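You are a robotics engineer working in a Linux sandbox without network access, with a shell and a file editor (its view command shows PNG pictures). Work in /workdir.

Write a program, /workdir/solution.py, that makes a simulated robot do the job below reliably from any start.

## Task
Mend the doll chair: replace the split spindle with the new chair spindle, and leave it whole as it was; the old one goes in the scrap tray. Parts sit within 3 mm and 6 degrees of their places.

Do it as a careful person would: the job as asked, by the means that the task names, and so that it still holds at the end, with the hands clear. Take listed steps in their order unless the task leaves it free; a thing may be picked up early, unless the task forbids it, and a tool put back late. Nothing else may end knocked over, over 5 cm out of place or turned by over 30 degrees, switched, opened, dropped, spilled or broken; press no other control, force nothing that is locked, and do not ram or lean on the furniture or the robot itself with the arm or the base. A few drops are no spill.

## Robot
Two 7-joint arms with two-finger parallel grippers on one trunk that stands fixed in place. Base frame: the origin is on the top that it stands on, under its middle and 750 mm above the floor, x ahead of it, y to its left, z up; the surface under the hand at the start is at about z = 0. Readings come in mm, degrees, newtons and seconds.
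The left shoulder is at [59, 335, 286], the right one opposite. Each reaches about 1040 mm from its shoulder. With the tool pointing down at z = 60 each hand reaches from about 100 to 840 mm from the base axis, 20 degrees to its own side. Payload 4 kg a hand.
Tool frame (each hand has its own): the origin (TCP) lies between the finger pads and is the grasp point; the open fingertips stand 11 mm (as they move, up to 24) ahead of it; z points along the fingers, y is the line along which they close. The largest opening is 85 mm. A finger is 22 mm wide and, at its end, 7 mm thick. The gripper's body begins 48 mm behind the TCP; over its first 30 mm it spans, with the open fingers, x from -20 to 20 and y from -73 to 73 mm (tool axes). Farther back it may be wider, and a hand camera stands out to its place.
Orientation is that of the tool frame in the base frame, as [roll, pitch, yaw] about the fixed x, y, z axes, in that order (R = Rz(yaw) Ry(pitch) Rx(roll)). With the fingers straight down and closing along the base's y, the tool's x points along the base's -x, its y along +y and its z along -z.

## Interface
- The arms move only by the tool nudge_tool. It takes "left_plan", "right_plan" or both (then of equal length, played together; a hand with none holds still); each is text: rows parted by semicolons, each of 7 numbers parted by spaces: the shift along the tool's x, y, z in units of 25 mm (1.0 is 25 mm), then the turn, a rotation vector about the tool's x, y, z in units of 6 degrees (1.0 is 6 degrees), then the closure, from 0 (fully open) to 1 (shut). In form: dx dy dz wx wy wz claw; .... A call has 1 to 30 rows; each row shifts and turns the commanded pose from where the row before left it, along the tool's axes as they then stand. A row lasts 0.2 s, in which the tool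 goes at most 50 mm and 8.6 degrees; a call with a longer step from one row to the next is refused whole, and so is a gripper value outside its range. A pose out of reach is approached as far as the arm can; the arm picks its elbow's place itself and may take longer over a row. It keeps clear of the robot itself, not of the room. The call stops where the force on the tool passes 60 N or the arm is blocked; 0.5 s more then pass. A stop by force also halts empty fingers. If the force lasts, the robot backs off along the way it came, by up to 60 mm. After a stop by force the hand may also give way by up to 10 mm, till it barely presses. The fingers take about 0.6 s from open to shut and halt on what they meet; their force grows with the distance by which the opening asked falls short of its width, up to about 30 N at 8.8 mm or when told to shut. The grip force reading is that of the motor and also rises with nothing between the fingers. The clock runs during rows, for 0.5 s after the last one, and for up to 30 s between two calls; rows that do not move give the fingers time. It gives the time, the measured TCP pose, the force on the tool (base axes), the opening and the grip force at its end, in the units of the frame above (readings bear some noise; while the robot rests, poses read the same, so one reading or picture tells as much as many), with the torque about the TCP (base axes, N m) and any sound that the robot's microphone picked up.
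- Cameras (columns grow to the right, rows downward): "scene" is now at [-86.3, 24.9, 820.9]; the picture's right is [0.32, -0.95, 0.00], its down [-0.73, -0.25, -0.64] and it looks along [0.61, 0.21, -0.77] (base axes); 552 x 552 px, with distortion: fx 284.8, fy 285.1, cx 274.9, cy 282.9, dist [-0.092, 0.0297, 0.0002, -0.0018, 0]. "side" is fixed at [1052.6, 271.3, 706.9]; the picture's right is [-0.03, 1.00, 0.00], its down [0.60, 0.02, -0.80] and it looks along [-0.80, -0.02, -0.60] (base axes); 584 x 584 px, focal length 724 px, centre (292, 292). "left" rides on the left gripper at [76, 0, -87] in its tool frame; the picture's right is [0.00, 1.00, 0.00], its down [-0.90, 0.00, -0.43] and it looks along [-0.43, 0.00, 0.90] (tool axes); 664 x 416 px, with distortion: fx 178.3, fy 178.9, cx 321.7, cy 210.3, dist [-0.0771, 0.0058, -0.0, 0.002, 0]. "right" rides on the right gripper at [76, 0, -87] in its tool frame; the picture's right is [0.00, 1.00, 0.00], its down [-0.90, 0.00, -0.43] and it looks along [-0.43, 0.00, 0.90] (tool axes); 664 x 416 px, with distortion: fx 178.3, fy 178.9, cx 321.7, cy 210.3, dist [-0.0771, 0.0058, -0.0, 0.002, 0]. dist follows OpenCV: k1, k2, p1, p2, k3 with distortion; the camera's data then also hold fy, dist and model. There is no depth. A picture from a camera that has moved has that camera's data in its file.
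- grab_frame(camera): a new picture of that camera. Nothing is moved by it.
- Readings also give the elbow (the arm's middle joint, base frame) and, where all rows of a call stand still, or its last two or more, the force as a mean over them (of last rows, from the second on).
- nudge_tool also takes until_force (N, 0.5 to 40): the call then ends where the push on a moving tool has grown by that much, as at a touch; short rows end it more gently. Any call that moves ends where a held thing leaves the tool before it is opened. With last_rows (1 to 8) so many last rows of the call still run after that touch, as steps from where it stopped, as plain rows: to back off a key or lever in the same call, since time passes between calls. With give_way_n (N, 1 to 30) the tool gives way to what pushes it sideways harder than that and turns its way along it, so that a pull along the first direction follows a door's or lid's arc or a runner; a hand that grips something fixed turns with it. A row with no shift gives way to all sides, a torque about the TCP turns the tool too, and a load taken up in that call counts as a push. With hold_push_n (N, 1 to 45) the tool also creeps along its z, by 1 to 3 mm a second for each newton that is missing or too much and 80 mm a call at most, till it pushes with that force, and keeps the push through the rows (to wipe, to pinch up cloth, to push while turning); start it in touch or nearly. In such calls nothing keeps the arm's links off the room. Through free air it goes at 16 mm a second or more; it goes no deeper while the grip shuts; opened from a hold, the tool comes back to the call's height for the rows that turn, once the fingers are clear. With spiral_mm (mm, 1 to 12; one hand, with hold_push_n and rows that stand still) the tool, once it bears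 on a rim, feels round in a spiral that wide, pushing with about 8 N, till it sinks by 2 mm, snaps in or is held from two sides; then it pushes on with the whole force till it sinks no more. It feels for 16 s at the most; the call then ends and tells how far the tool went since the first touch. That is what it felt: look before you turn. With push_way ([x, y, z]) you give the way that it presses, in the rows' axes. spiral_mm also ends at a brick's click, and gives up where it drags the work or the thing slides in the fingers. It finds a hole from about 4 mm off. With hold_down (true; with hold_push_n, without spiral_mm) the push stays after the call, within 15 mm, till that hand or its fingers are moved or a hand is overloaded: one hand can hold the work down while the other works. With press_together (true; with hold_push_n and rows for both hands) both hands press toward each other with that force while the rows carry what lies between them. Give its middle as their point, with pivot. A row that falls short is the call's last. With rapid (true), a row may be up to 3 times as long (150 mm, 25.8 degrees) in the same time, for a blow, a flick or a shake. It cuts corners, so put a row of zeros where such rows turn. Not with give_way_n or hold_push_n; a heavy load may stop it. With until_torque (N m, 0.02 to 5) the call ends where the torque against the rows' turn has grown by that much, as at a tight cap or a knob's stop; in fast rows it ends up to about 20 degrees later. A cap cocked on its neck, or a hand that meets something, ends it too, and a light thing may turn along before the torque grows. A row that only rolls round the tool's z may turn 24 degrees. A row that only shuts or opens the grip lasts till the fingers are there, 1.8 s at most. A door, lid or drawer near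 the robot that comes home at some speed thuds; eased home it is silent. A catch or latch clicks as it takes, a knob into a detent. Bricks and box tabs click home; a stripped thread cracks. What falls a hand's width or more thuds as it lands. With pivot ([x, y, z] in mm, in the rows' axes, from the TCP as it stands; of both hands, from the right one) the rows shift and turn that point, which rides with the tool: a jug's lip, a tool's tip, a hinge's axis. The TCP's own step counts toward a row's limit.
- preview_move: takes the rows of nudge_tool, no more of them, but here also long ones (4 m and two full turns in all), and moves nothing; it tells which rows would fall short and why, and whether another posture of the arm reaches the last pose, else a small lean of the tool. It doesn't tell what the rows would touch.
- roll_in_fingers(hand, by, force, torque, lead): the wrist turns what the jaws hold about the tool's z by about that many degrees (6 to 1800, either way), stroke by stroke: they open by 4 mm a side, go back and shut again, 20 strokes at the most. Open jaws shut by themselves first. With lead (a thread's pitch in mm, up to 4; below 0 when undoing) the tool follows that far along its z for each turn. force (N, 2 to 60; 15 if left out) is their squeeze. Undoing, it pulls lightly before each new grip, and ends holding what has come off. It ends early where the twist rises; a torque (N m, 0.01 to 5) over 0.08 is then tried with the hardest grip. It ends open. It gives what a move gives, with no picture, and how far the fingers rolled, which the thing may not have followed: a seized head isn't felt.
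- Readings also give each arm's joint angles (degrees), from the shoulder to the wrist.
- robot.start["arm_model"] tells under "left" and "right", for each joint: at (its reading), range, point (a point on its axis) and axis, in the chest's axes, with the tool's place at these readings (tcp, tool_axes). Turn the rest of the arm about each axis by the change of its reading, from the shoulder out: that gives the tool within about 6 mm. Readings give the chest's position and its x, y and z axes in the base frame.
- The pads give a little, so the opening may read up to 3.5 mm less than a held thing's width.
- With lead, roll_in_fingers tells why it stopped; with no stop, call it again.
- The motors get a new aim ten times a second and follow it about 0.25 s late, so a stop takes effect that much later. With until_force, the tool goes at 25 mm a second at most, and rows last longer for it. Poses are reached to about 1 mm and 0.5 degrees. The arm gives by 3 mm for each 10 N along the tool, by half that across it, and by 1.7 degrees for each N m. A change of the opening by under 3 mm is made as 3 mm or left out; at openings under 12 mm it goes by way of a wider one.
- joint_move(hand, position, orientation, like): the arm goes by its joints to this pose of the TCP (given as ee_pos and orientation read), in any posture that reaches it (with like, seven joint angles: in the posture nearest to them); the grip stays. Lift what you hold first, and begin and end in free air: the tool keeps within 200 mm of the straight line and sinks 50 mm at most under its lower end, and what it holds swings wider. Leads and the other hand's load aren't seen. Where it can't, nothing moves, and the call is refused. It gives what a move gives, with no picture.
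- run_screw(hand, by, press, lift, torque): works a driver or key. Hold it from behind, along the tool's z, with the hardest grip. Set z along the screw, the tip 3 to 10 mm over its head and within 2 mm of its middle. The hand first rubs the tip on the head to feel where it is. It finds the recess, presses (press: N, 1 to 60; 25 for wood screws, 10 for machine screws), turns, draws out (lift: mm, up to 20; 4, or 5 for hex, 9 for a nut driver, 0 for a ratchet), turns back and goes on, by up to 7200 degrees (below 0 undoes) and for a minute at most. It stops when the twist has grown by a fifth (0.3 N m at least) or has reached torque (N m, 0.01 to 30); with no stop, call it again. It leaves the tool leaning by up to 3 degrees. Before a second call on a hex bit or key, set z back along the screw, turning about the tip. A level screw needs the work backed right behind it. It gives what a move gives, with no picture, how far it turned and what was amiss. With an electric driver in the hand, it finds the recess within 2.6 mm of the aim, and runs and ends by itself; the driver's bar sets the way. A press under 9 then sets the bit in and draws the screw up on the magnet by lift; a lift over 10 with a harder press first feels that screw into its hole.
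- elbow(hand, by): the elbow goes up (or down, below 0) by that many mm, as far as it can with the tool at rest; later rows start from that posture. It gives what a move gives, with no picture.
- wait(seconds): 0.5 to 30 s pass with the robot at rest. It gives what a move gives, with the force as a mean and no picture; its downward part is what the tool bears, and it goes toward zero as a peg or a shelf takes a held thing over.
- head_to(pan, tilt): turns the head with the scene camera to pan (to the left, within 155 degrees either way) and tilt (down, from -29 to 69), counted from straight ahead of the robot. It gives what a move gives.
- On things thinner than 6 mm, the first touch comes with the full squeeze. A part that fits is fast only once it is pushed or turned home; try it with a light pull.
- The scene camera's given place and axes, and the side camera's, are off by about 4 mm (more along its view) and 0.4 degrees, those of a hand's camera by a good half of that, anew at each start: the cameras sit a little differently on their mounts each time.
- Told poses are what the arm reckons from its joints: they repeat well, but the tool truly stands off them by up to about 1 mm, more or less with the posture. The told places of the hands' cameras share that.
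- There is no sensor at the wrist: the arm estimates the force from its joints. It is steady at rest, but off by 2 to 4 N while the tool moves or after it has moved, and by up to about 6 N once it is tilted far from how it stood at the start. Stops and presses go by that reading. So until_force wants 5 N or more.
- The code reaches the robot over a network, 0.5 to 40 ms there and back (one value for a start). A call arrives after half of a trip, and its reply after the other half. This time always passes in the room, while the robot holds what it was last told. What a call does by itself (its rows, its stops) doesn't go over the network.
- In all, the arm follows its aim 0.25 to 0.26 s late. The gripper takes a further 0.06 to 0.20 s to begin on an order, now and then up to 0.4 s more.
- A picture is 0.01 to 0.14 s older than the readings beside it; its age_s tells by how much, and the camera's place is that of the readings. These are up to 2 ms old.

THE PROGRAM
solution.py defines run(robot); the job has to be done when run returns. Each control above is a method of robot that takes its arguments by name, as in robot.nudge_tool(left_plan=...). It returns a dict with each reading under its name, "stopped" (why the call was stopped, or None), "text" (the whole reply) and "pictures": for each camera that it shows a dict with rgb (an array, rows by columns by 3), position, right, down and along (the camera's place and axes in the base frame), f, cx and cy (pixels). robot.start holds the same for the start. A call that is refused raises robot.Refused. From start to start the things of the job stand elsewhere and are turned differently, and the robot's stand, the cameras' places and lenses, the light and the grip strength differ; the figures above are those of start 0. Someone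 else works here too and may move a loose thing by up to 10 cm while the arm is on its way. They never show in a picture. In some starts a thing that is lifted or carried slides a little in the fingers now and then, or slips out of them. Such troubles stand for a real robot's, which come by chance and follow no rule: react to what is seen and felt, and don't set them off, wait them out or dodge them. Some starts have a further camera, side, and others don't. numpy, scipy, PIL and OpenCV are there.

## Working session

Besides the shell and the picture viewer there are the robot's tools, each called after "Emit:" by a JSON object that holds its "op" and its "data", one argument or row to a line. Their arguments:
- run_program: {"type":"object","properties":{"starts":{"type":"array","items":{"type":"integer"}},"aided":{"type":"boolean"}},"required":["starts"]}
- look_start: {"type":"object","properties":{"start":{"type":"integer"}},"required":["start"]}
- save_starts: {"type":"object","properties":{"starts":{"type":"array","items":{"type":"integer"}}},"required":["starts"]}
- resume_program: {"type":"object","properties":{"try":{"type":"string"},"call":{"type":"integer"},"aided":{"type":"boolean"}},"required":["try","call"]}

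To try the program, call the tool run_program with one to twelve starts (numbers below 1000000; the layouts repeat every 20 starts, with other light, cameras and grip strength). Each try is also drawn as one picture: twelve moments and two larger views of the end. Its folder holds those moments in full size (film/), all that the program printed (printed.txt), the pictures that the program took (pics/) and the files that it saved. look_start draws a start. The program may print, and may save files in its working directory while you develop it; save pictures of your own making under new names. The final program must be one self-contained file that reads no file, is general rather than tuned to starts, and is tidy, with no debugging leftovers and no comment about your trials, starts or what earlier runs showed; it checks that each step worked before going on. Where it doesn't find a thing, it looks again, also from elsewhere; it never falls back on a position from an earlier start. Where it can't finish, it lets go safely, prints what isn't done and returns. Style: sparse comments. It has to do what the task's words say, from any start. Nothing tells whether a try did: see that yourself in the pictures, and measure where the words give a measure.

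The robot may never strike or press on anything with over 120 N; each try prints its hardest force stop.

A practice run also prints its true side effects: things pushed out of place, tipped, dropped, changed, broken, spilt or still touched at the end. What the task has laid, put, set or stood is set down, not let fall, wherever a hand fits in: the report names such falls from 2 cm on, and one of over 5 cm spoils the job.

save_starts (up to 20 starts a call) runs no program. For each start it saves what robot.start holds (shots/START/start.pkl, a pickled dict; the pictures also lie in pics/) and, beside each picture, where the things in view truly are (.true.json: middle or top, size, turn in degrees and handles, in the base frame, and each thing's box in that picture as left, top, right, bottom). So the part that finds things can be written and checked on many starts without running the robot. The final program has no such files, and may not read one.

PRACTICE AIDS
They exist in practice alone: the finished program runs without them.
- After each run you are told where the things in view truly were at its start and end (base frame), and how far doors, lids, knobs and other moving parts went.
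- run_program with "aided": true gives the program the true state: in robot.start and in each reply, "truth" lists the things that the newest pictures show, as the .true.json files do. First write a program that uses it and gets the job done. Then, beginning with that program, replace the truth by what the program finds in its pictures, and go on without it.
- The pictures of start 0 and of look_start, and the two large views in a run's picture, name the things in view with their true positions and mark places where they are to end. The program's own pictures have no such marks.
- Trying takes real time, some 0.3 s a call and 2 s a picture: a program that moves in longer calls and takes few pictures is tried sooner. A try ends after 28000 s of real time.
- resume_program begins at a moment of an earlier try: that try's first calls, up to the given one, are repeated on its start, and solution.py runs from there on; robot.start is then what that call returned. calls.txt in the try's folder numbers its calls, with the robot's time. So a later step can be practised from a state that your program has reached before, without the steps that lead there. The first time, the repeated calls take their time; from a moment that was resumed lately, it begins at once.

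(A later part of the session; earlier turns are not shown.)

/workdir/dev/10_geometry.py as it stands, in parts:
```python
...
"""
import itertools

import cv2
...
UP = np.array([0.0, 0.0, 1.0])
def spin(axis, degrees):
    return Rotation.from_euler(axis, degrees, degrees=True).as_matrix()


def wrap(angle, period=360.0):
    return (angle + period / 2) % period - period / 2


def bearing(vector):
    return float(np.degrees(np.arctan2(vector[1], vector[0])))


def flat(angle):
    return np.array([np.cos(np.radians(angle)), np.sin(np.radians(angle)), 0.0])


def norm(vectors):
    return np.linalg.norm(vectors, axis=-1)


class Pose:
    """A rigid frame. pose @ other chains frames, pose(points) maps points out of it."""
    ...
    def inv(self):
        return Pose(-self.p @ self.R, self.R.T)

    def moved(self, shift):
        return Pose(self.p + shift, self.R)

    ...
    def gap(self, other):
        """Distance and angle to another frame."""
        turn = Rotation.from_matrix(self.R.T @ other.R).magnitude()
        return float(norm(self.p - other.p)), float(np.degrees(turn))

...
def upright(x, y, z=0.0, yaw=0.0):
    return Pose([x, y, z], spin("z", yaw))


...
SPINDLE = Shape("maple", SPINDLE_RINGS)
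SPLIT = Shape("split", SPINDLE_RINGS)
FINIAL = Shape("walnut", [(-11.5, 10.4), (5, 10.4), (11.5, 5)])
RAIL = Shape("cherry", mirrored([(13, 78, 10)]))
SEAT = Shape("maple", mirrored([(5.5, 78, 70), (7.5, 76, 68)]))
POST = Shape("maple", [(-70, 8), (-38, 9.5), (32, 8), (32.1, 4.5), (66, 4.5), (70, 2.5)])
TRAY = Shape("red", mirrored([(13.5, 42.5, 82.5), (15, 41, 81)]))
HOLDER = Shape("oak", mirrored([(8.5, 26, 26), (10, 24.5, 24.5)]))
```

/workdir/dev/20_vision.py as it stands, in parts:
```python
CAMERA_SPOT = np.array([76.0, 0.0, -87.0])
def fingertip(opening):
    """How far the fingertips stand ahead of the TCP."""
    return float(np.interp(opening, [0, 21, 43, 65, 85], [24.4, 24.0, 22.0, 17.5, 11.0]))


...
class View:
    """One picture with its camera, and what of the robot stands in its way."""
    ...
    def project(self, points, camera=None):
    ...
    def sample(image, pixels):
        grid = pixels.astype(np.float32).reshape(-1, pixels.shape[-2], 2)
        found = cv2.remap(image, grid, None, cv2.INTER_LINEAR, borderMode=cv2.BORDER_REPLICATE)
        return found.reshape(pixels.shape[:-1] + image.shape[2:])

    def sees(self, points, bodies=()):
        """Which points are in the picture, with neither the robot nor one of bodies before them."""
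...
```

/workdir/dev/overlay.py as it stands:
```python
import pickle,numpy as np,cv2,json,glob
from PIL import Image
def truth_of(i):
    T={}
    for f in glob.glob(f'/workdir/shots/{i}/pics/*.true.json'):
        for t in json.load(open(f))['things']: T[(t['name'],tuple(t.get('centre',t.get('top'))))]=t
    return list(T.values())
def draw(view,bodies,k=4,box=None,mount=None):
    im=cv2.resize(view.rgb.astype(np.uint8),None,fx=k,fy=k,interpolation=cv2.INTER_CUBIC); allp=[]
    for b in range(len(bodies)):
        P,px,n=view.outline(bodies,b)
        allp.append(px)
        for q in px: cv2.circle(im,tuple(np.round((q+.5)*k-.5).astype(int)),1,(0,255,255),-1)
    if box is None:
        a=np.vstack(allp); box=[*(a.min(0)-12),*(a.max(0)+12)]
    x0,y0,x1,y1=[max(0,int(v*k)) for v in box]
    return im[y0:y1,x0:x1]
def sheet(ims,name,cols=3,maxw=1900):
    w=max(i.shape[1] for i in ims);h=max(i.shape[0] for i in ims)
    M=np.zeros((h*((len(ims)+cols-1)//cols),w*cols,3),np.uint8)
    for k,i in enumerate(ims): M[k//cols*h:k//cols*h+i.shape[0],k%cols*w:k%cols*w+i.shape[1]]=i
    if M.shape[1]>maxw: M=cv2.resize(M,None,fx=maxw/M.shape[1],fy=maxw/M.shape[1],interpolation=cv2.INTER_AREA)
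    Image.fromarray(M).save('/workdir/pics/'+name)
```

View /workdir/pics/a.png

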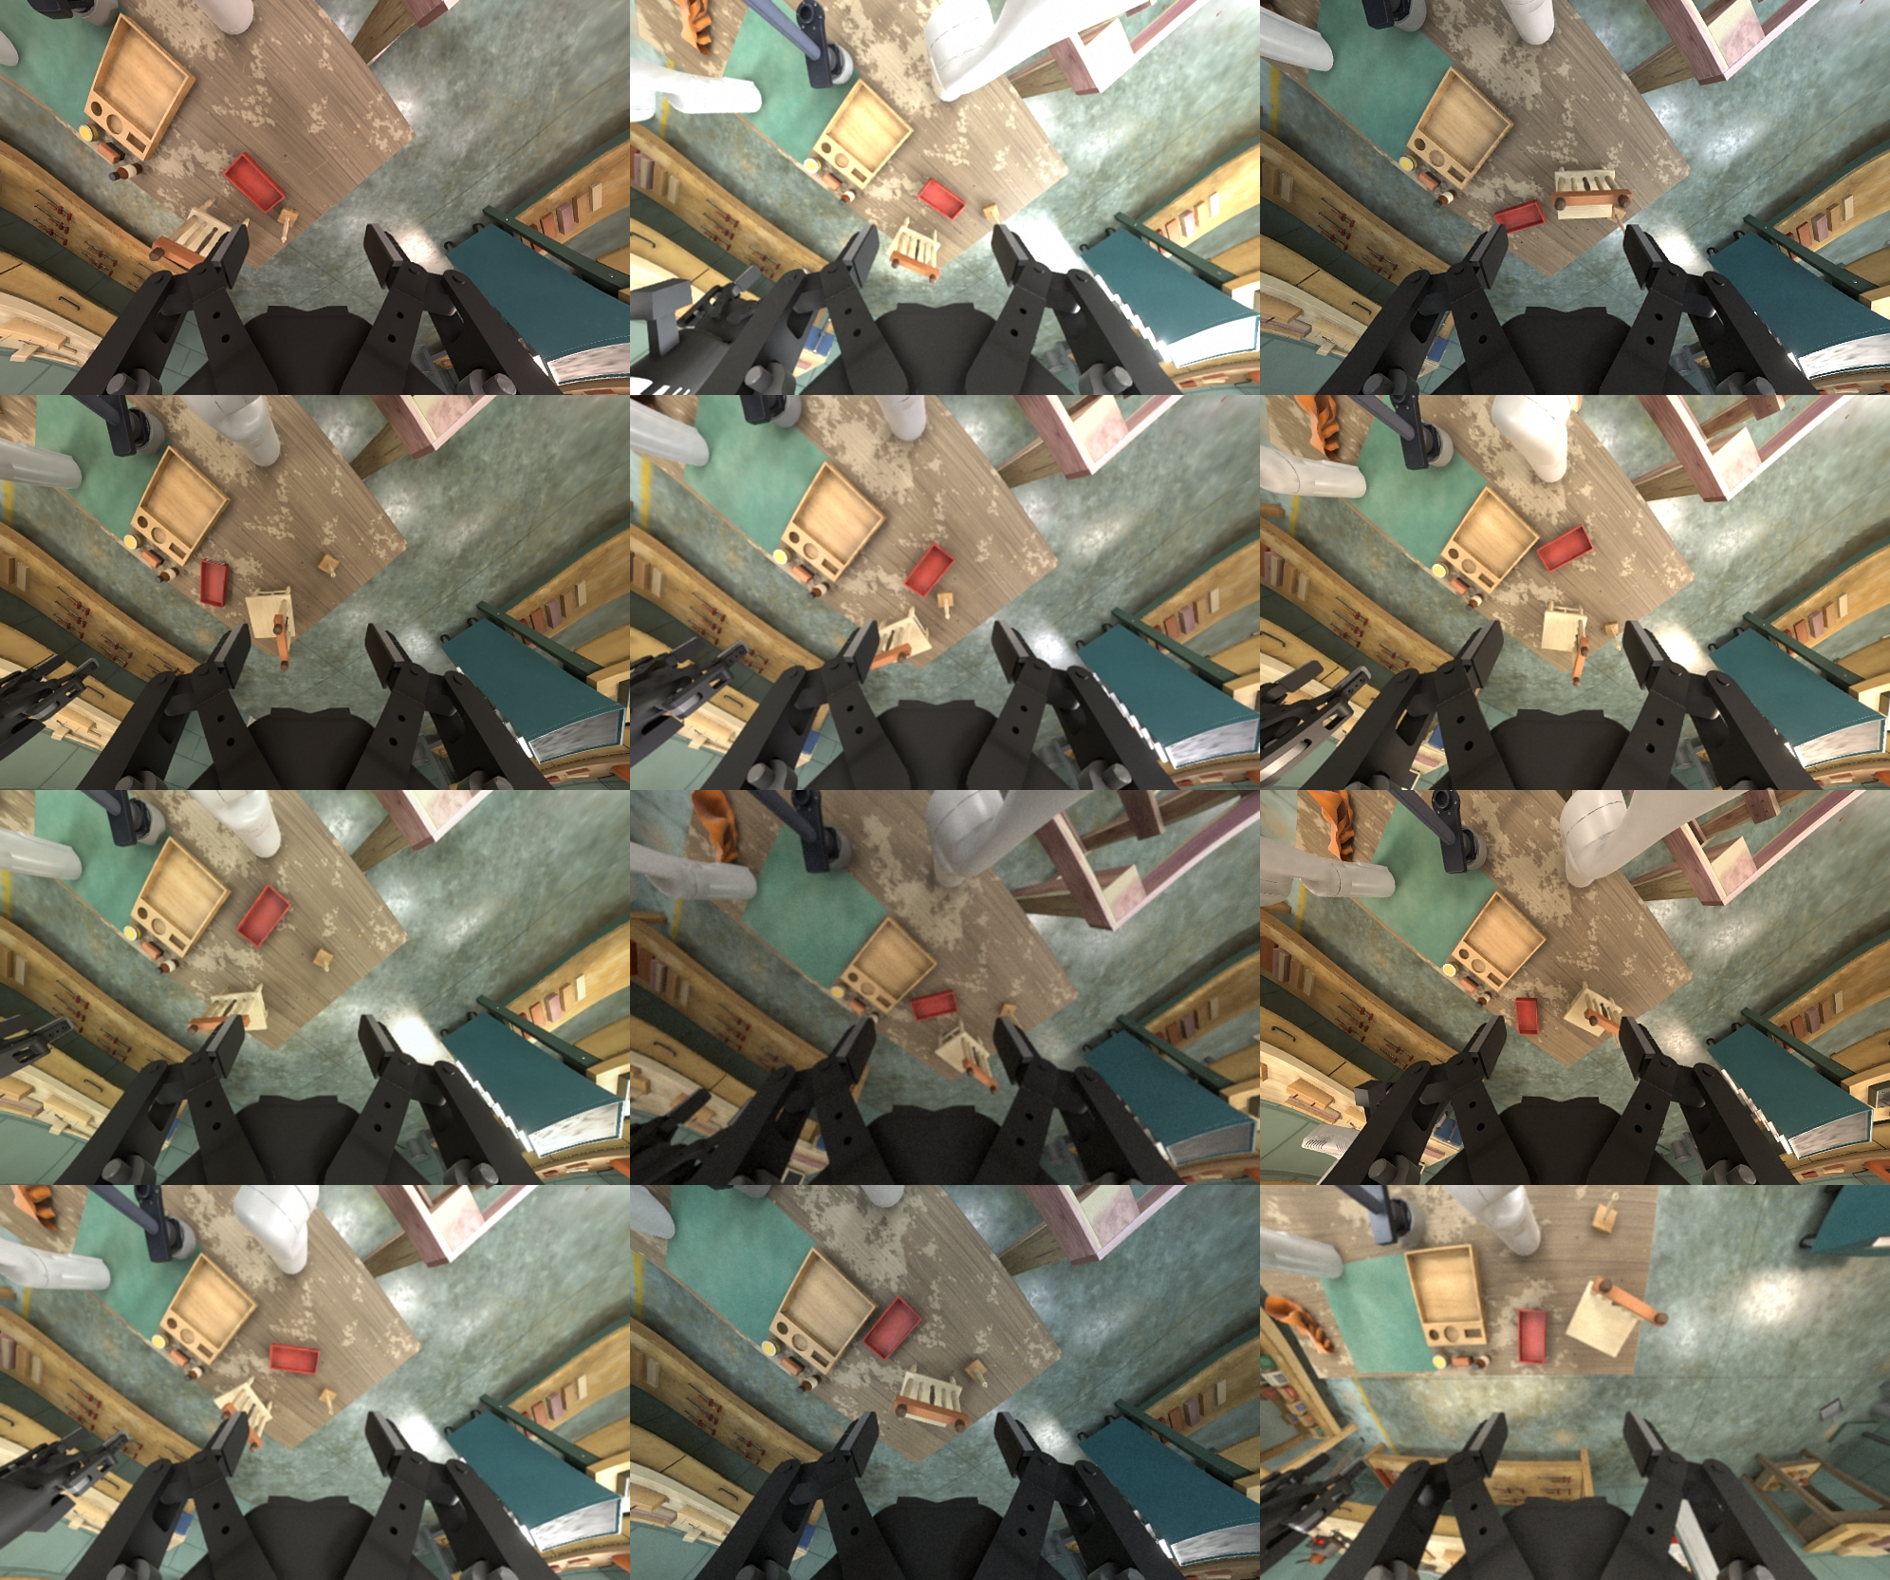

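View /workdir/pics/b.png

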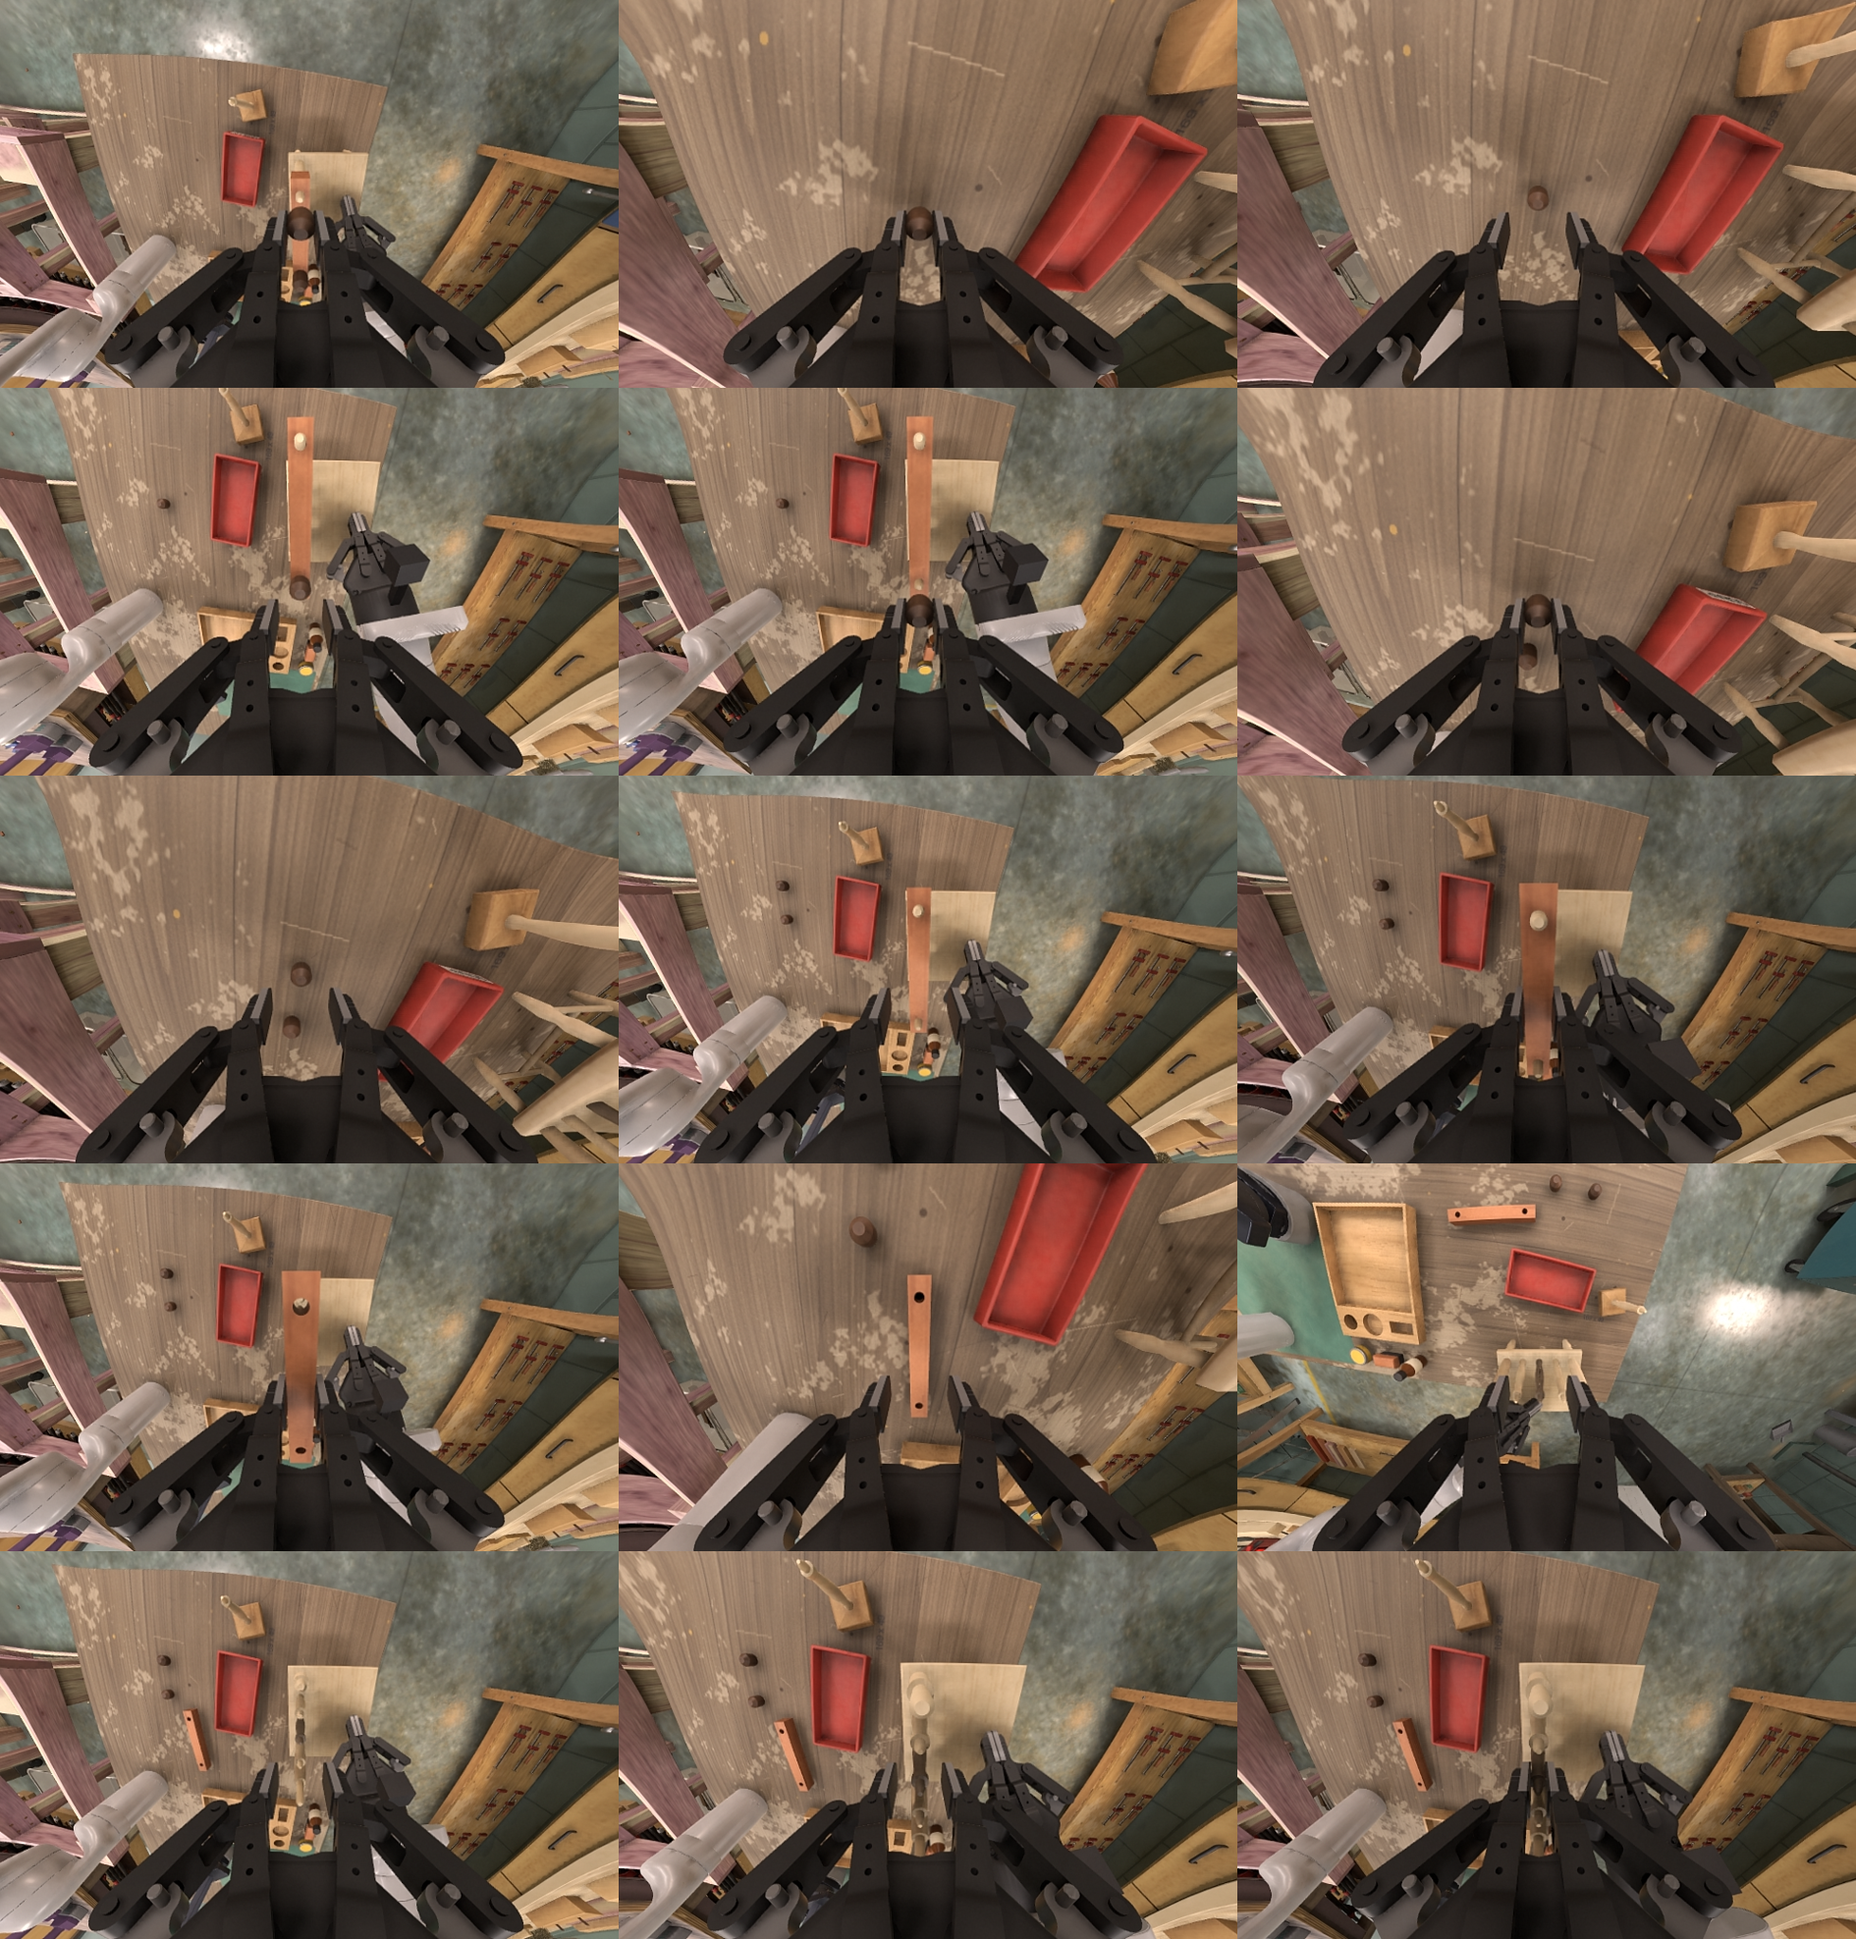

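```bash
cd /workdir/dev; cat > data.py <<'E'
import pickle,glob,json,numpy as np
from scipy.spatial.transform import Rotation
def pose_of(r,h): return Pose(r[h+'_ee_pos'],Rotation.from_euler('xyz',r[h+'_orientation'],degrees=True).as_matrix())
def layout(T):
    g=lambda n:[t for t in T if t['name']==n and 'centre' in t]
    c=g('doll chair')[0]; C=upright(*c['centre'][:2],0,c['yaw'])@upright(0,50)
    t=g('scrap tray')[0]; h=g('spindle holder')[0]
    return C,upright(*t['centre'],t['yaw']),upright(*h['centre'],h['yaw'])
def bodies_of(C,t,h):
    B=[(SEAT,C@upright(0,-50,95.5))]+[(POST,C@upright(u,0,173)) for u in(-60,60)]+[(SPLIT if u==0 else SPINDLE,C@upright(u,0,154)) for u in(-30,0,30)]
    B+=[(RAIL,C@upright(0,0,218))]+[(FINIAL,C@upright(u,0,242.5)) for u in(-60,60)]
    return B+[(TRAY,t),(HOLDER,h),(SPINDLE,h@upright(0,0,61))]
def start(i): return pickle.load(open(f'/workdir/shots/{i}/start.pkl','rb'))
E
cat > t2.py <<'E'
for f in('10_geometry.py','20_vision.py','overlay.py','data.py'): exec(open(f).read())
np.set_printoptions(precision=2,suppress=True,linewidth=200)
# exposure constancy
S=[s for s in pickle.load(open('../runs/011_start0/shots.pkl','rb')) if s['cam']=='left']
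g=np.stack(np.meshgrid(np.arange(300,400,5.),np.arange(480,560,5.),[0.]),-1).reshape(-1,3)
for s in S:
    v=View(s['pic'],(Pose(s['p'],s['R']),s['w'])); ok=v.sees(g)
    if ok.sum()>50: print(s['p'],np.median(v.sample(v.rgb,v.project(g[ok])),0), v.rgb[380:410,320:340].mean((0,1)), v.rgb.mean().round(1))
for i in range(20):
    st=start(i); C,t,h=layout(truth_of(i))
    v=View(st['pictures']['left'],(pose_of(st,'left'),85))
    def col(P):
        ok=v.sees(P); 
        return np.median(v.sample(v.rgb,v.project(P[ok])),0) if ok.sum()>2 else np.zeros(3)
    gg=lambda a,b,z:np.stack(np.meshgrid(np.linspace(*a,9),np.linspace(*b,9),[z]),-1).reshape(-1,3)
    tab=col(gg((200,500),(250,550),0))
    print(i,tab,*[np.log((col(P)+12)/(tab+12)) for P in (C(gg((-60,60),(-110,-40),103)),C(gg((-40,40),(-4,4),231)),np.vstack([C(gg((u-3,u+3),(-3,3),245)) for u in(-60,60)]),t(gg((-30,30),(-60,60),0)),h(gg((-18,18),(-18,18),8)))])
E
python3 t2.py
```

```text
[590.4 295.3 300.4] [154.54 126.42 103.23] [27.31 24.26 21.87] 100.5
[329.  449.4  45.3] [140.15 113.55  91.03] [29.44 25.   22.05] 95.8
[329.5 449.7  70.6] [138.79 112.52  90.23] [29.57 25.2  22.15] 94.6
[518.9 198.7 299.4] [163.09 133.65 109.14] [30.71 26.8  24.15] 101.6
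[519.  199.6 300.8] [152.   124.21 101.16] [26.49 23.19 20.85] 95.1
[380.6 499.6  45.5] [134.97 109.44  88.64] [28.67 24.68 21.93] 99.3
[380.5 500.2  70.6] [137.7  111.18  89.59] [27.63 23.86 21.08] 94.0
[555.5 246.9 290.5] [155.05 127.05 103.67] [27.54 24.43 22.09] 97.9
[554.3 247.5 236.9] [136.36 111.14  90.76] [21.09 18.21 16.32] 83.5
[554.4 247.2 300.8] [153.92 125.78 102.64] [27.03 23.81 21.58] 98.4
[300.4 329.4  90.6] [151.46 123.86 101.47] [29.58 24.67 21.75] 91.2
[505.8 282.4 290.2] [156.4  127.66 104.81] [38.57 32.83 30.12] 101.9
[554.1 247.2 289.6] [155.17 126.57 103.67] [27.4  24.27 22.  ] 98.5
[553.4 247.  210.3] [155.11 126.49 103.63] [25.27 22.06 19.66] 95.1
[553.4 246.9 210.6] [141.26 115.08  94.05] [21.03 18.36 16.32] 86.9
[553.6 247.  239.8] [159.05 130.15 106.65] [25.49 22.58 20.38] 98.9
[553.8 246.8 300. ] [157.73 129.24 105.54] [26.71 23.78 21.55] 101.4
[553.7 246.6 379.9] [162.11 132.43 107.81] [29.95 26.43 24.03] 106.3
0 [147.08 116.85  93.28] [0.34 0.39 0.36] [-2.58 -2.37 -2.17] [-2.58 -2.37 -2.17] [ 0.14 -0.5  -0.44] [0.26 0.19 0.  ]Traceback (most recent call last):
  File "/workdir/dev/t2.py", line 10, in <module>
    st=start(i); C,t,h=layout(truth_of(i))
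                       ~~~~~~^^^^^^^^^^^^^
  File "<string>", line 7, in layout
IndexError: list index out of range
```

```bash
cd /workdir/dev; python3 - <<'E'
exec(open('overlay.py').read())
for i in range(20):
    T=truth_of(i); print(i,sorted(set(t['name'] for t in T if 'centre' in t)^{'doll chair','chair spindle','crest rail','walnut finial','split spindle','oil bottle','scrap tray','wax brush','spindle holder','oak gift tray'}), [ (t['centre'],t['size'],t['yaw']) for t in T if 'chair' in t['name'] and 'spindle' not in t['name'] and 'centre' in t])
E
```

```text
0 [] [([594.0, 217.0, 122.0], [156.0, 140.0, 243.0], 54.0)]
1 ['beeswax tin', 'scrap tray', 'spindle holder'] [([593.0, 205.0, 122.0], [156.0, 140.0, 243.0], 59.0)]
2 ['oak gift tray', 'scrap tray', 'spindle holder', 'wax brush'] [([478.0, 459.0, 122.0], [156.0, 140.0, 243.0], 93.0)]
3 ['beeswax tin', 'spindle holder'] [([538.0, 334.0, 122.0], [156.0, 140.0, 243.0], 4.0)]
4 ['beeswax tin', 'scrap tray', 'spindle holder'] [([675.0, 288.0, 122.0], [156.0, 140.0, 243.0], 117.0)]
5 ['scrap tray', 'spindle holder'] [([568.0, 366.0, 122.0], [156.0, 140.0, 243.0], -8.0)]
6 ['beeswax tin', 'scrap tray', 'spindle holder'] [([552.0, 226.0, 122.0], [156.0, 140.0, 243.0], 95.0)]
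7 ['oak gift tray', 'oil bottle', 'scrap tray', 'spindle holder', 'wax brush'] [([657.0, 390.0, 122.0], [156.0, 140.0, 243.0], 43.0)]
8 ['beeswax tin', 'spindle holder'] [([501.0, 381.0, 122.0], [156.0, 140.0, 243.0], 58.0)]
9 ['beeswax tin', 'scrap tray', 'spindle holder'] [([520.0, 155.0, 122.0], [156.0, 140.0, 243.0], 28.0)]
10 ['wax brush'] [([576.0, 427.0, 122.0], [156.0, 140.0, 243.0], 72.0)]
11 ['beeswax tin', 'spindle holder'] [([601.0, 236.0, 122.0], [156.0, 140.0, 243.0], -7.0)]
12 ['beeswax tin', 'oak gift tray', 'scrap tray', 'spindle holder'] [([280.0, 545.0, 122.0], [156.0, 140.0, 243.0], 65.0)]
13 ['beeswax tin', 'spindle holder'] [([612.0, 284.0, 122.0], [156.0, 140.0, 243.0], 54.0)]
14 ['beeswax tin'] [([595.0, 267.0, 122.0], [156.0, 140.0, 243.0], -12.0)]
15 ['beeswax tin', 'scrap tray', 'spindle holder'] [([559.0, 286.0, 122.0], [156.0, 140.0, 243.0], 6.0)]
16 ['beeswax tin', 'spindle holder'] [([599.0, 307.0, 122.0], [156.0, 140.0, 243.0], 1.0)]
17 ['beeswax tin', 'scrap tray', 'spindle holder'] [([544.0, 318.0, 122.0], [156.0, 140.0, 243.0], 54.0)]
18 ['oak gift tray', 'scrap tray'] [([615.0, 299.0, 122.0], [156.0, 140.0, 243.0], 30.0)]
19 ['oak gift tray'] [([536.0, 259.0, 122.0], [156.0, 140.0, 243.0], 9.0)]
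```

```bash
cd /workdir/dev; python3 - <<'E'
s=open('data.py').read()
s=s.replace("""    t=g('scrap tray')[0]; h=g('spindle holder')[0]
    return C,upright(*t['centre'],t['yaw']),upright(*h['centre'],h['yaw'])""","""    t=[t for t in T if t['name']=='chair scrap'][0]; h=[t for t in g('chair spindle') if t['centre'][2]<90][0]
    return C,upright(*t['top'][:2],15,t['yaw']),upright(*h['centre'][:2],10,h['yaw'])""")
open('data.py','w').write(s)
E
python3 t2.py | tail -20
```

```text
0 [147.08 116.85  93.28] [0.34 0.39 0.36] [-2.58 -2.37 -2.17] [-2.58 -2.37 -2.17] [ 0.14 -0.5  -0.44] [0.26 0.19 0.  ]
1 [215.45 185.12 152.66] [0.07 0.11 0.01] [ 0.15 -0.   -0.14] [-0.34 -0.38 -0.35] [ 0.1  -0.49 -0.43] [0.16 0.15 0.02]
2 [134.18 120.46 100.05] [0.41 0.25 0.15] [0.4  0.15 0.03] [-0.23 -0.32 -0.31] [ 0.1  -0.53 -0.44] [0.32 0.25 0.16]
3 [131.22 107.87  81.21] [0.49 0.51 0.49] [0.41 0.17 0.  ] [-0.15 -0.22 -0.19] [ 0.22 -0.25 -0.15] [0.24 0.16 0.  ]
4 [170.46 145.07 116.72] [0.26 0.2  0.14] [ 0.33  0.1  -0.07] [-0.17 -0.24 -0.23] [ 0.08 -0.54 -0.49] [0.28 0.21 0.05]
5 [181.27 148.88 112.85] [0.32 0.4  0.39] [0.32 0.16 0.01] [-0.27 -0.32 -0.28] [ 0.06 -0.51 -0.42] [0.2  0.16 0.04]
6 [148.38 129.59  97.06] [0.44 0.51 0.51] [0.36 0.15 0.03] [-2.59 -2.47 -2.21] [ 0.1  -0.39 -0.27] [0.23 0.17 0.05]
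7 [126.85 105.64  85.68] [0.28 0.33 0.28] [-2.45 -2.28 -2.1 ] [-2.45 -2.28 -2.1 ] [ 0.11 -0.49 -0.46] [0.24 0.2  0.05]
8 [143.75 115.91  84.91] [0.33 0.3  0.24] [0.4  0.18 0.06] [-0.28 -0.35 -0.33] [ 0.14 -0.5  -0.43] [0.39 0.18 0.06]
9 [166.09 140.06 112.  ] [0.29 0.35 0.33] [ 0.08 -0.1  -0.19] [-0.13 -0.17 -0.13] [ 0.13 -0.48 -0.42] [0.26 0.21 0.07]
10 [120.   108.72  92.91] [0.33 0.15 0.01] [0.41 0.19 0.02] [-0.17 -0.24 -0.23] [ 0.17 -0.28 -0.18] [ 0.16  0.12 -0.03]
11 [143.85 126.42 103.38] [0.42 0.48 0.46] [-2.56 -2.45 -2.26] [-2.56 -2.45 -2.26] [ 0.06 -0.49 -0.41] [ 0.22  0.17 -0.01]
12 [175.34 135.57 109.94] [0.35 0.5  0.47] [0.33 0.22 0.05] [-0.23 -0.21 -0.22] [ 0.12 -0.26 -0.16] [0.2  0.25 0.12]
13 [140.55 121.74 100.97] [ 0.17  0.04 -0.05] [ 0.33  0.09 -0.06] [-0.15 -0.22 -0.19] [ 0.05 -0.58 -0.5 ] [0.23 0.17 0.04]
14 [145.52 126.7  105.45] [-0.96 -0.83 -0.72] [-2.57 -2.45 -2.28] [-2.57 -2.45 -2.28] [ 0.11 -0.42 -0.33] [0.25 0.19 0.03]
15 [139.68 116.81  94.13] [0.47 0.53 0.5 ] [ 0.38  0.17 -0.01] [-0.31 -0.39 -0.41] [ 0.12 -0.45 -0.38] [0.24 0.21 0.04]
16 [131.43 115.12  90.94] [0.36 0.4  0.38] [ 0.31  0.11 -0.03] [-0.3  -0.39 -0.34] [ 0.1  -0.49 -0.42] [ 0.18  0.1  -0.05]
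17 [132.95 108.    80.84] [0.3  0.23 0.13] [0.44 0.24 0.09] [-0.22 -0.3  -0.32] [ 0.16 -0.42 -0.34] [0.22 0.18 0.04]
18 [124.14 111.31  92.01] [0.34 0.34 0.29] [-2.43 -2.33 -2.16] [-2.43 -2.33 -2.16] [ 0.19 -0.36 -0.28] [0.23 0.16 0.01]
19 [117.88  98.97  79.48] [0.33 0.4  0.39] [-2.38 -2.22 -2.03] [-0.13 -0.13 -0.08] [ 0.04 -0.53 -0.41] [0.27 0.24 0.07]
```

```bash
cd /workdir/dev; python3 - <<'E'
import pickle,numpy as np
for i in (0,5,12):
    s=pickle.load(open(f'../shots/{i}/start.pkl','rb'))
    print({k:v for k,v in s.items() if k.startswith('chest') or k.startswith('head')})
print(s.keys()); print(s['arm_model']['left'])
print({k:(v if k!='rgb' else v.shape) for k,v in s['pictures']['left'].items()})
E
grep -h "as far as\|preview" ../runs/*/printed.txt | head -5
```

```text
{'chest position': [-0.1, 0.1, 285.8], 'chest axes': [[1.0, 0.0, 0.0], [0.0, 1.0, 0.0], [0.0, 0.0, 1.0]], 'head pan, tilt': [18.7, 50.1]}
{'chest position': [0.0, -0.2, 285.7], 'chest axes': [[1.0, 0.0, 0.0], [0.0, 1.0, 0.0], [0.0, 0.0, 1.0]], 'head pan, tilt': [28.2, 48.2]}
{'chest position': [-0.1, 0.1, 285.9], 'chest axes': [[1.0, -0.0004, 0.0], [0.0004, 1.0, 0.0], [0.0, 0.0, 1.0]], 'head pan, tilt': [44.1, 46.9]}
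dict_keys(['stopped', 'text', 't', 'left_ee_pos', 'left_orientation', 'left_force', 'left_wrist_torque', 'left_grip_width', 'left_finger_force', 'left_joint angles', 'left_elbow', 'right_ee_pos', 'right_orientation', 'right_force', 'right_wrist_torque', 'right_grip_width', 'right_finger_force', 'right_joint angles', 'right_elbow', 'chest position', 'chest axes', 'head pan, tilt', 'pictures', 'arm_model'])
{'at': [-24.37, -3.31, -0.29, 78.19, 0.0, 105.15, -155.93], 'range': [[-175.0, 175.0], [-126.0, 126.0], [-175.0, 175.0], [2.0, 145.0], [-175.0, 175.0], [-117.0, 117.0], [-175.0, 175.0]], 'point': [[60.0, 330.0, -128.3], [57.8, 334.9, 0.0], [44.1, 335.7, 210.1], [35.7, 324.9, 420.1], [222.0, 401.2, 474.4], [315.4, 442.7, 502.1], [315.4, 442.6, 334.6]], 'axis': [[0.0, 0.0, -1.0], [-0.4127, 0.9109, 0.0], [-0.0525, -0.0238, 0.9983], [-0.4081, 0.9129, 0.0003], [0.8814, 0.3939, 0.2608], [-0.4081, 0.9129, 0.0002], [-0.0006, 0.0, -1.0]], 'slides': [False, False, False, False, False, False, False], 'tcp': [315.3, 442.6, 192.6], 'tool_axes': [[-1.0, -0.0003, 0.0006], [-0.0003, 1.0, 0.0], [-0.0006, 0.0, -1.0]]}
{'position': array([239.5, 442.3, 565.5]), 'right': array([ 2.e-04,  1.e+00, -5.e-04]), 'down': array([0.9024, 0.    , 0.4308]), 'along': array([ 4.308e-01, -5.000e-04, -9.024e-01]), 'f': 178.3, 'cx': 321.7, 'cy': 210.3, 'fy': 178.9, 'dist': array([-0.0771,  0.0058, -0.    ,  0.002 ,  0.    ]), 'model': 'radial', 'age_s': 0.036, 'rgb': (416, 664, 3)}
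as far as the arm can: row 1 (row 1: joint 4 at its end (1 is at the shoulder); short by 0.0 mm and 0.0 degrees)
```

```bash
cd /workdir/dev; cat > 30_motion.py <<'E'


SHOULDERS = {"left": np.array([59.0, 335.0, 286.0]), "right": np.array([59.0, -335.0, 286.0])}
UPPER_ARM, FOREARM, HAND, WIDEST = 420.0, 314.0, 310.0, 85.3


class Trouble(Exception):
    """A step went wrong; the job goes on from what is seen next."""


def aimed(heading, tilt=0.0, roll=0.0):
    """Tool axes whose fingers lean by tilt toward heading; roll 0 has the camera on that side."""
    return spin("z", heading) @ spin("y", 180 - tilt) @ spin("z", 180 + roll)


def chain(start, end, radius):
    count = int(norm(np.subtract(end, start)) / radius) + 2
    return np.c_[np.linspace(start, end, count), np.full(count, radius)]


def placed(pose, balls):
    return np.c_[pose(balls[:, :3]), balls[:, 3]]


def clearance(balls, others):
    return float(np.min(cdist(balls[:, :3], others[:, :3]) - balls[:, 3:] - others[:, 3]))


@functools.cache
def hand_balls(opening):
    """Spheres, in tool axes, round the hand from its wrist to just short of the fingertips."""
    balls = [chain([0, 0, -95], [0, 0, -135], 41), chain([0, 0, -170], [0, 0, -HAND], 50),
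             chain([0, -25, -68], [0, 25, -68], 22), chain([50, 0, -92], CAMERA_SPOT, 22),
             chain([50, -25, -165], [50, 25, -165], 30)]
    for side in (-1, 1):
        root = [0, side * (opening / 2 + 12), fingertip(opening) - 45]
        balls += [chain([0, side * (opening / 2 + 3), fingertip(opening) - 25], root, 12),
                  chain(root, [0, side * (50 + opening / 10), -66], 15)]
    return np.vstack(balls)


class Arm:
    def __init__(self, robot, side, readings):
        self.robot, self.side, self.readings = robot, side, readings
        self.shoulder = SHOULDERS[side]
        self.aim, self.claw, self.heard = self.pose, 0.0, ""

    @property
    def pose(self):
        turn = Rotation.from_euler("xyz", self.readings[self.side + "_orientation"], degrees=True)
        return Pose(self.readings[self.side + "_ee_pos"], turn.as_matrix())

    @property
    def opening(self):
        return self.readings[self.side + "_grip_width"]

    @property
    def force(self):
        return np.array(self.readings[self.side + "_force"])

    def heading(self, point):
        return bearing(point - self.shoulder)

    def joints(self, pose):
        """Elbow and wrist for a tool pose, taking the elbow at its highest."""
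        wrist = pose(-HAND * UP)
        span = norm(wrist - self.shoulder)
        way = (wrist - self.shoulder) / span
        along = min((UPPER_ARM ** 2 - FOREARM ** 2 + span ** 2) / (2 * span), UPPER_ARM)
        rise = (UP - way[2] * way) / np.sqrt(1 - way[2] ** 2)
        return self.shoulder + along * way + np.sqrt(UPPER_ARM ** 2 - along ** 2) * rise, wrist

    def roll(self, pose):
        """About the last joint's angle, which cannot pass 180."""
        x, y, _ = flat(self.heading(pose(-HAND * UP)) + 90) @ pose.R
        return bearing([-y, -x])

    def slack(self, pose):
        """How far a pose is inside the arm's range; a degree counts as a millimetre."""
        elbow, wrist = self.joints(pose)
        span = wrist - self.shoulder
        bend = np.degrees(np.arccos(np.clip(pose.R[:, 2] @ (wrist - elbow) / FOREARM, -1, 1)))
        return min(725 - norm(span), norm(span) - 255, norm(span[:2]) - 110, 115 - bend,
                   165 - abs(self.roll(pose)))

    def balls(self, pose=None, opening=None):
        """Spheres round the whole arm, as it stands or as it would for a tool pose."""
        elbow, wrist = self.joints(pose or self.pose)
        if pose is None:
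            pose, opening, elbow = self.pose, self.opening, self.readings[self.side + "_elbow"]
        return np.vstack([placed(pose, hand_balls(round(opening))), chain(wrist, elbow, 52),
                          chain(elbow, self.shoulder, 58),
                          chain(self.shoulder, self.shoulder * [1, 1, 0], 58)])

    def route(self, start, goal, stride=35.0, turn=8.0):
        """Poses along the straight line, rolling the way round that the last joint allows."""
        axis = np.cross(start.R[:, 2], goal.R[:, 2])
        swing = axis / (norm(axis) + 1e-12) * np.arctan2(norm(axis), start.R[:, 2] @ goal.R[:, 2])
        twist = bearing(((Rotation.from_rotvec(swing).as_matrix() @ start.R).T @ goal.R)[:, 0])
        twist += 360 * round((self.roll(goal) - self.roll(start) - twist) / 360)
        turning = np.hypot(np.degrees(norm(swing)), twist)
        count = int(max(norm(goal.p - start.p) / stride, turning / turn)) + 1
        return [Pose(start.p + share * (goal.p - start.p),
                     Rotation.from_rotvec(share * swing).as_matrix() @ start.R @ spin("z", share * twist))
                for share in np.linspace(0, 1, count + 1)]

    def plan(self, poses):
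        rows = []
        for here, there in itertools.pairwise(poses):
            step = here.inv() @ there
            turn = Rotation.from_matrix(step.R).as_rotvec(degrees=True)
            rows.append(" ".join(f"{value:.4f}" for value in (*step.p / 25, *turn / 6, self.claw)))
        return {self.side + "_plan": ";".join(rows)}

    def play(self, poses, **options):
        """Run through the poses. Gives None if all went well, else why not."""
        self.heard = ""
        for first in range(0, len(poses) - 1, 30):
            reply = self.robot.nudge_tool(**self.plan(poses[first:first + 31]), **options)
            self.readings.update(reply)
            self.heard += "".join(re.findall(r"heard:.*", reply["text"]))
            if reply["stopped"] or "as far as the arm can" in reply["text"]:
                self.aim = self.pose
                return reply["stopped"] or "a pose was out of reach"
        self.aim = poses[-1]
        return None

    def move(self, goal, stride=35.0, **options):
        """Go through free air."""
        distance, angle = self.aim.gap(self.pose)
        if distance > 1.5 or angle > 0.6:
            self.aim = self.pose
        failure = self.play(self.route(self.aim, goal, stride), **options)
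        if failure:
            raise Trouble(f"the {self.side} arm stopped: {failure}")

    def settle(self, goal, within=0.5):
        """Go there and make up for the joints' friction."""
        self.move(goal)
        for _ in range(3):
            distance, angle = self.pose.gap(goal)
            if distance < within and angle < 0.3:
                break
            self.aim = self.pose
            self.move(goal)

    def feel(self, goal, force, stride=2.0):
        """Go toward goal till something is met. Tells whether it was."""
        return self.play(self.route(self.aim, goal, stride), until_force=force) is not None

    def grip(self, opening):
        self.claw = float(np.clip(1 - opening / WIDEST, 0, 1))
        self.play([self.aim] * 2)
E
python3 - <<'E'
s=open('10_geometry.py').read()
s=s.replace("import itertools\n","import functools\nimport itertools\nimport re\n").replace("from scipy.spatial.transform","from scipy.spatial.distance import cdist\nfrom scipy.spatial.transform")
open('10_geometry.py','w').write(s)
E
cat > 40_plan.py <<'E'


def chair_balls(top=254.0):
    """Spheres round the chair's back, in the chair's frame."""
    balls = [chain([u, 0, 110], [u, 0, 200], 9) for u in (-60, -30, 0, 30, 60)]
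    balls += [chain([u, 0, 200], [u, 0, top - 10], 12) for u in (-60, 60)]
    return np.vstack(balls + [chain([-68, 0, 218], [68, 0, 218], 15)])


def plan_hold(left, right, chair, others):
    """Ways for the right hand to press the chair down, best first, with the left's finial grips."""
    back = np.vstack([placed(chair, chair_balls()), others])
    grips = [[Pose(chair([u, 0, 258]), chair.R @ aimed(turn)) for turn in range(0, 360, 45)]
             for u in (-60, 60)]
    grips = [[(pose, np.vstack([left.balls(pose, 40), left.balls(pose.moved(40 * UP), 40)]))
              for pose in poses if left.slack(pose) > 12] for poses in grips]
    corners = np.array([[x, y, fingertip(0)] for x in (-11, 11) for y in (-7, 7)])
    found = []
    for (v, z), swing, tilt, roll in itertools.product(
            [(-45, 103), (-58, 103), (-72, 103), (-85, 103), (0, 231)],
            range(-60, 61, 10), (35, 45, 55, 65), range(-120, 121, 30)):
        spot = chair([0, v, z])
        axes = aimed(right.heading(spot) + swing, tilt, roll)
        reach = corners @ axes.T
        pose = Pose(spot - reach[reach[:, 2] < reach[:, 2].min() + 1].mean(0), axes)
        slack = right.slack(pose)
        if slack < 5:
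            continue
        balls = right.balls(pose, 0)
        hand = balls[:len(hand_balls(0))]
        rise = hand[:, 2] - hand[:, 3] - 103
        room = min(clearance(balls, back) if z < 200 else clearance(balls[balls[:, 3] > 12], back),
                   rise[hand[:, 3] > 12].min())
        if room < 6:
            continue
        chosen = [max(((clearance(balls, near), grip) for grip, near in side), key=lambda pair: pair[0])
                  for side in grips]
        apart = min(gap for gap, _ in chosen)
        lever = min((v + 100) / 100, 0.5)
        score = min(room, 20) + min(apart, 40) + min(slack, 40) / 2 + 60 * lever - abs(tilt - 45) / 5 - abs(swing) / 10
        found.append((score, pose, [grip for _, grip in chosen], (v, z, swing, tilt, roll, round(room), round(apart), round(slack))))
    return sorted(found, key=lambda entry: -entry[0])
E
cat > t3.py <<'E'
import time
for f in('10_geometry.py','20_vision.py','30_motion.py','40_plan.py','overlay.py','data.py'): exec(open(f).read())
for i in range(20):
    st=start(i); C,t,h=layout(truth_of(i))
    L,R=Arm(None,'left',st),Arm(None,'right',st)
    if i<3: print([ (round(a.roll(a.pose)),st[a.side+'_joint angles'][6]) for a in (L,R)], L.joints(L.pose)[0], st['left_elbow'])
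    t0=time.time(); f=plan_hold(L,R,C,chain(h.p,h.p+120*UP,15))
    print(i,round(C.yaw),len(f),[(round(e[0]),e[3]) for e in f[:2]],[round(wrap(g.yaw-C.yaw)) for g in f[0][2]],round(time.time()-t0,1))
E
python3 t3.py
```

```text
[(-153, -150.4), (-132, 132.5)] [ 87.53801041 349.23671195 704.78741385] [91.9, 340.2, 705.1]
0 54 738 [(104, (-45, 103, 60, 45, 30, 21, 43, 39)), (104, (-45, 103, 40, 45, 120, 18, 42, 73))] [-45, 45] 0.9
[(166, 142.6), (-130, 130.8)] [-46.1553844  361.01119848 691.79029398] [13.0, 470.9, 679.0]
1 59 690 [(104, (-45, 103, 40, 45, 120, 18, 41, 74)), (103, (-45, 103, 50, 45, 120, 18, 45, 62))] [-90, 45] 0.8
[(-167, -165.6), (-131, 130.8)] [ 58.17399997 334.80688425 705.99914337] [58.1, 334.9, 707.0]
2 93 163 [(89, (-58, 103, 30, 55, 120, 9, 45, 45)), (88, (-58, 103, 30, 55, 60, 11, 38, 37))] [45, 45] 0.4
3 4 1217 [(109, (-45, 103, 0, 45, 30, 19, 57, 105)), (109, (-45, 103, 10, 45, 0, 25, 43, 100))] [90, 45] 1.1
4 117 303 [(97, (0, 231, -20, 65, -90, 21, 33, 86)), (97, (0, 231, -20, 65, 90, 21, 33, 61))] [-135, -45] 0.5
5 -8 1095 [(110, (-45, 103, 0, 45, 0, 25, 45, 80)), (110, (-45, 103, 0, 45, 30, 22, 55, 78))] [135, 45] 0.9
6 95 453 [(93, (-45, 103, 60, 55, 60, 11, 45, 48)), (93, (-45, 103, 60, 55, 120, 11, 50, 49))] [-90, 0] 0.7
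7 43 203 [(98, (-45, 103, 20, 65, 0, 14, 50, 56)), (98, (-45, 103, 10, 55, 60, 11, 46, 44))] [90, 45] 0.4
8 58 600 [(105, (-45, 103, 30, 45, 120, 18, 48, 72)), (104, (-45, 103, 40, 55, 0, 20, 42, 65))] [90, 45] 0.8
9 28 1058 [(107, (-45, 103, 10, 45, 120, 18, 45, 55)), (106, (-45, 103, 20, 35, 120, 22, 41, 67))] [90, 45] 1.0
10 72 146 [(92, (-58, 103, 20, 55, 60, 11, 45, 44)), (92, (-58, 103, 20, 55, 120, 11, 49, 49))] [-90, 0] 0.4
11 -7 1389 [(110, (-45, 103, 0, 45, 30, 22, 58, 110)), (109, (-45, 103, 10, 45, 0, 25, 47, 104))] [90, 45] 1.1
12 65 351 [(102, (-45, 103, 30, 55, 0, 20, 42, 35)), (102, (-45, 103, 10, 45, 90, 13, 41, 41))] [90, 45] 0.5
13 54 560 [(104, (-45, 103, 40, 45, 120, 18, 53, 56)), (102, (-45, 103, 30, 45, 120, 18, 38, 76))] [90, 45] 0.7
14 -12 1404 [(110, (-45, 103, 0, 45, 0, 25, 43, 108)), (110, (-45, 103, 0, 45, 30, 22, 56, 108))] [135, 45] 1.1
15 6 1277 [(109, (-45, 103, 10, 45, 30, 22, 59, 103)), (108, (-45, 103, 0, 35, 120, 23, 46, 45))] [90, 45] 1.1
16 1 1126 [(109, (-45, 103, 10, 45, 0, 25, 41, 98)), (109, (-45, 103, 10, 45, 30, 22, 57, 98))] [135, 45] 1.0
17 54 701 [(105, (-45, 103, 30, 45, 120, 18, 46, 76)), (104, (-45, 103, 40, 55, 0, 20, 41, 70))] [90, 45] 0.8
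18 30 781 [(107, (-45, 103, 10, 45, 120, 18, 45, 54)), (106, (-45, 103, 20, 35, 120, 22, 41, 44))] [90, 45] 0.8
19 9 1298 [(109, (-45, 103, 10, 45, 30, 21, 58, 105)), (108, (-45, 103, 0, 35, 120, 23, 44, 45))] [90, 45] 1.1
```

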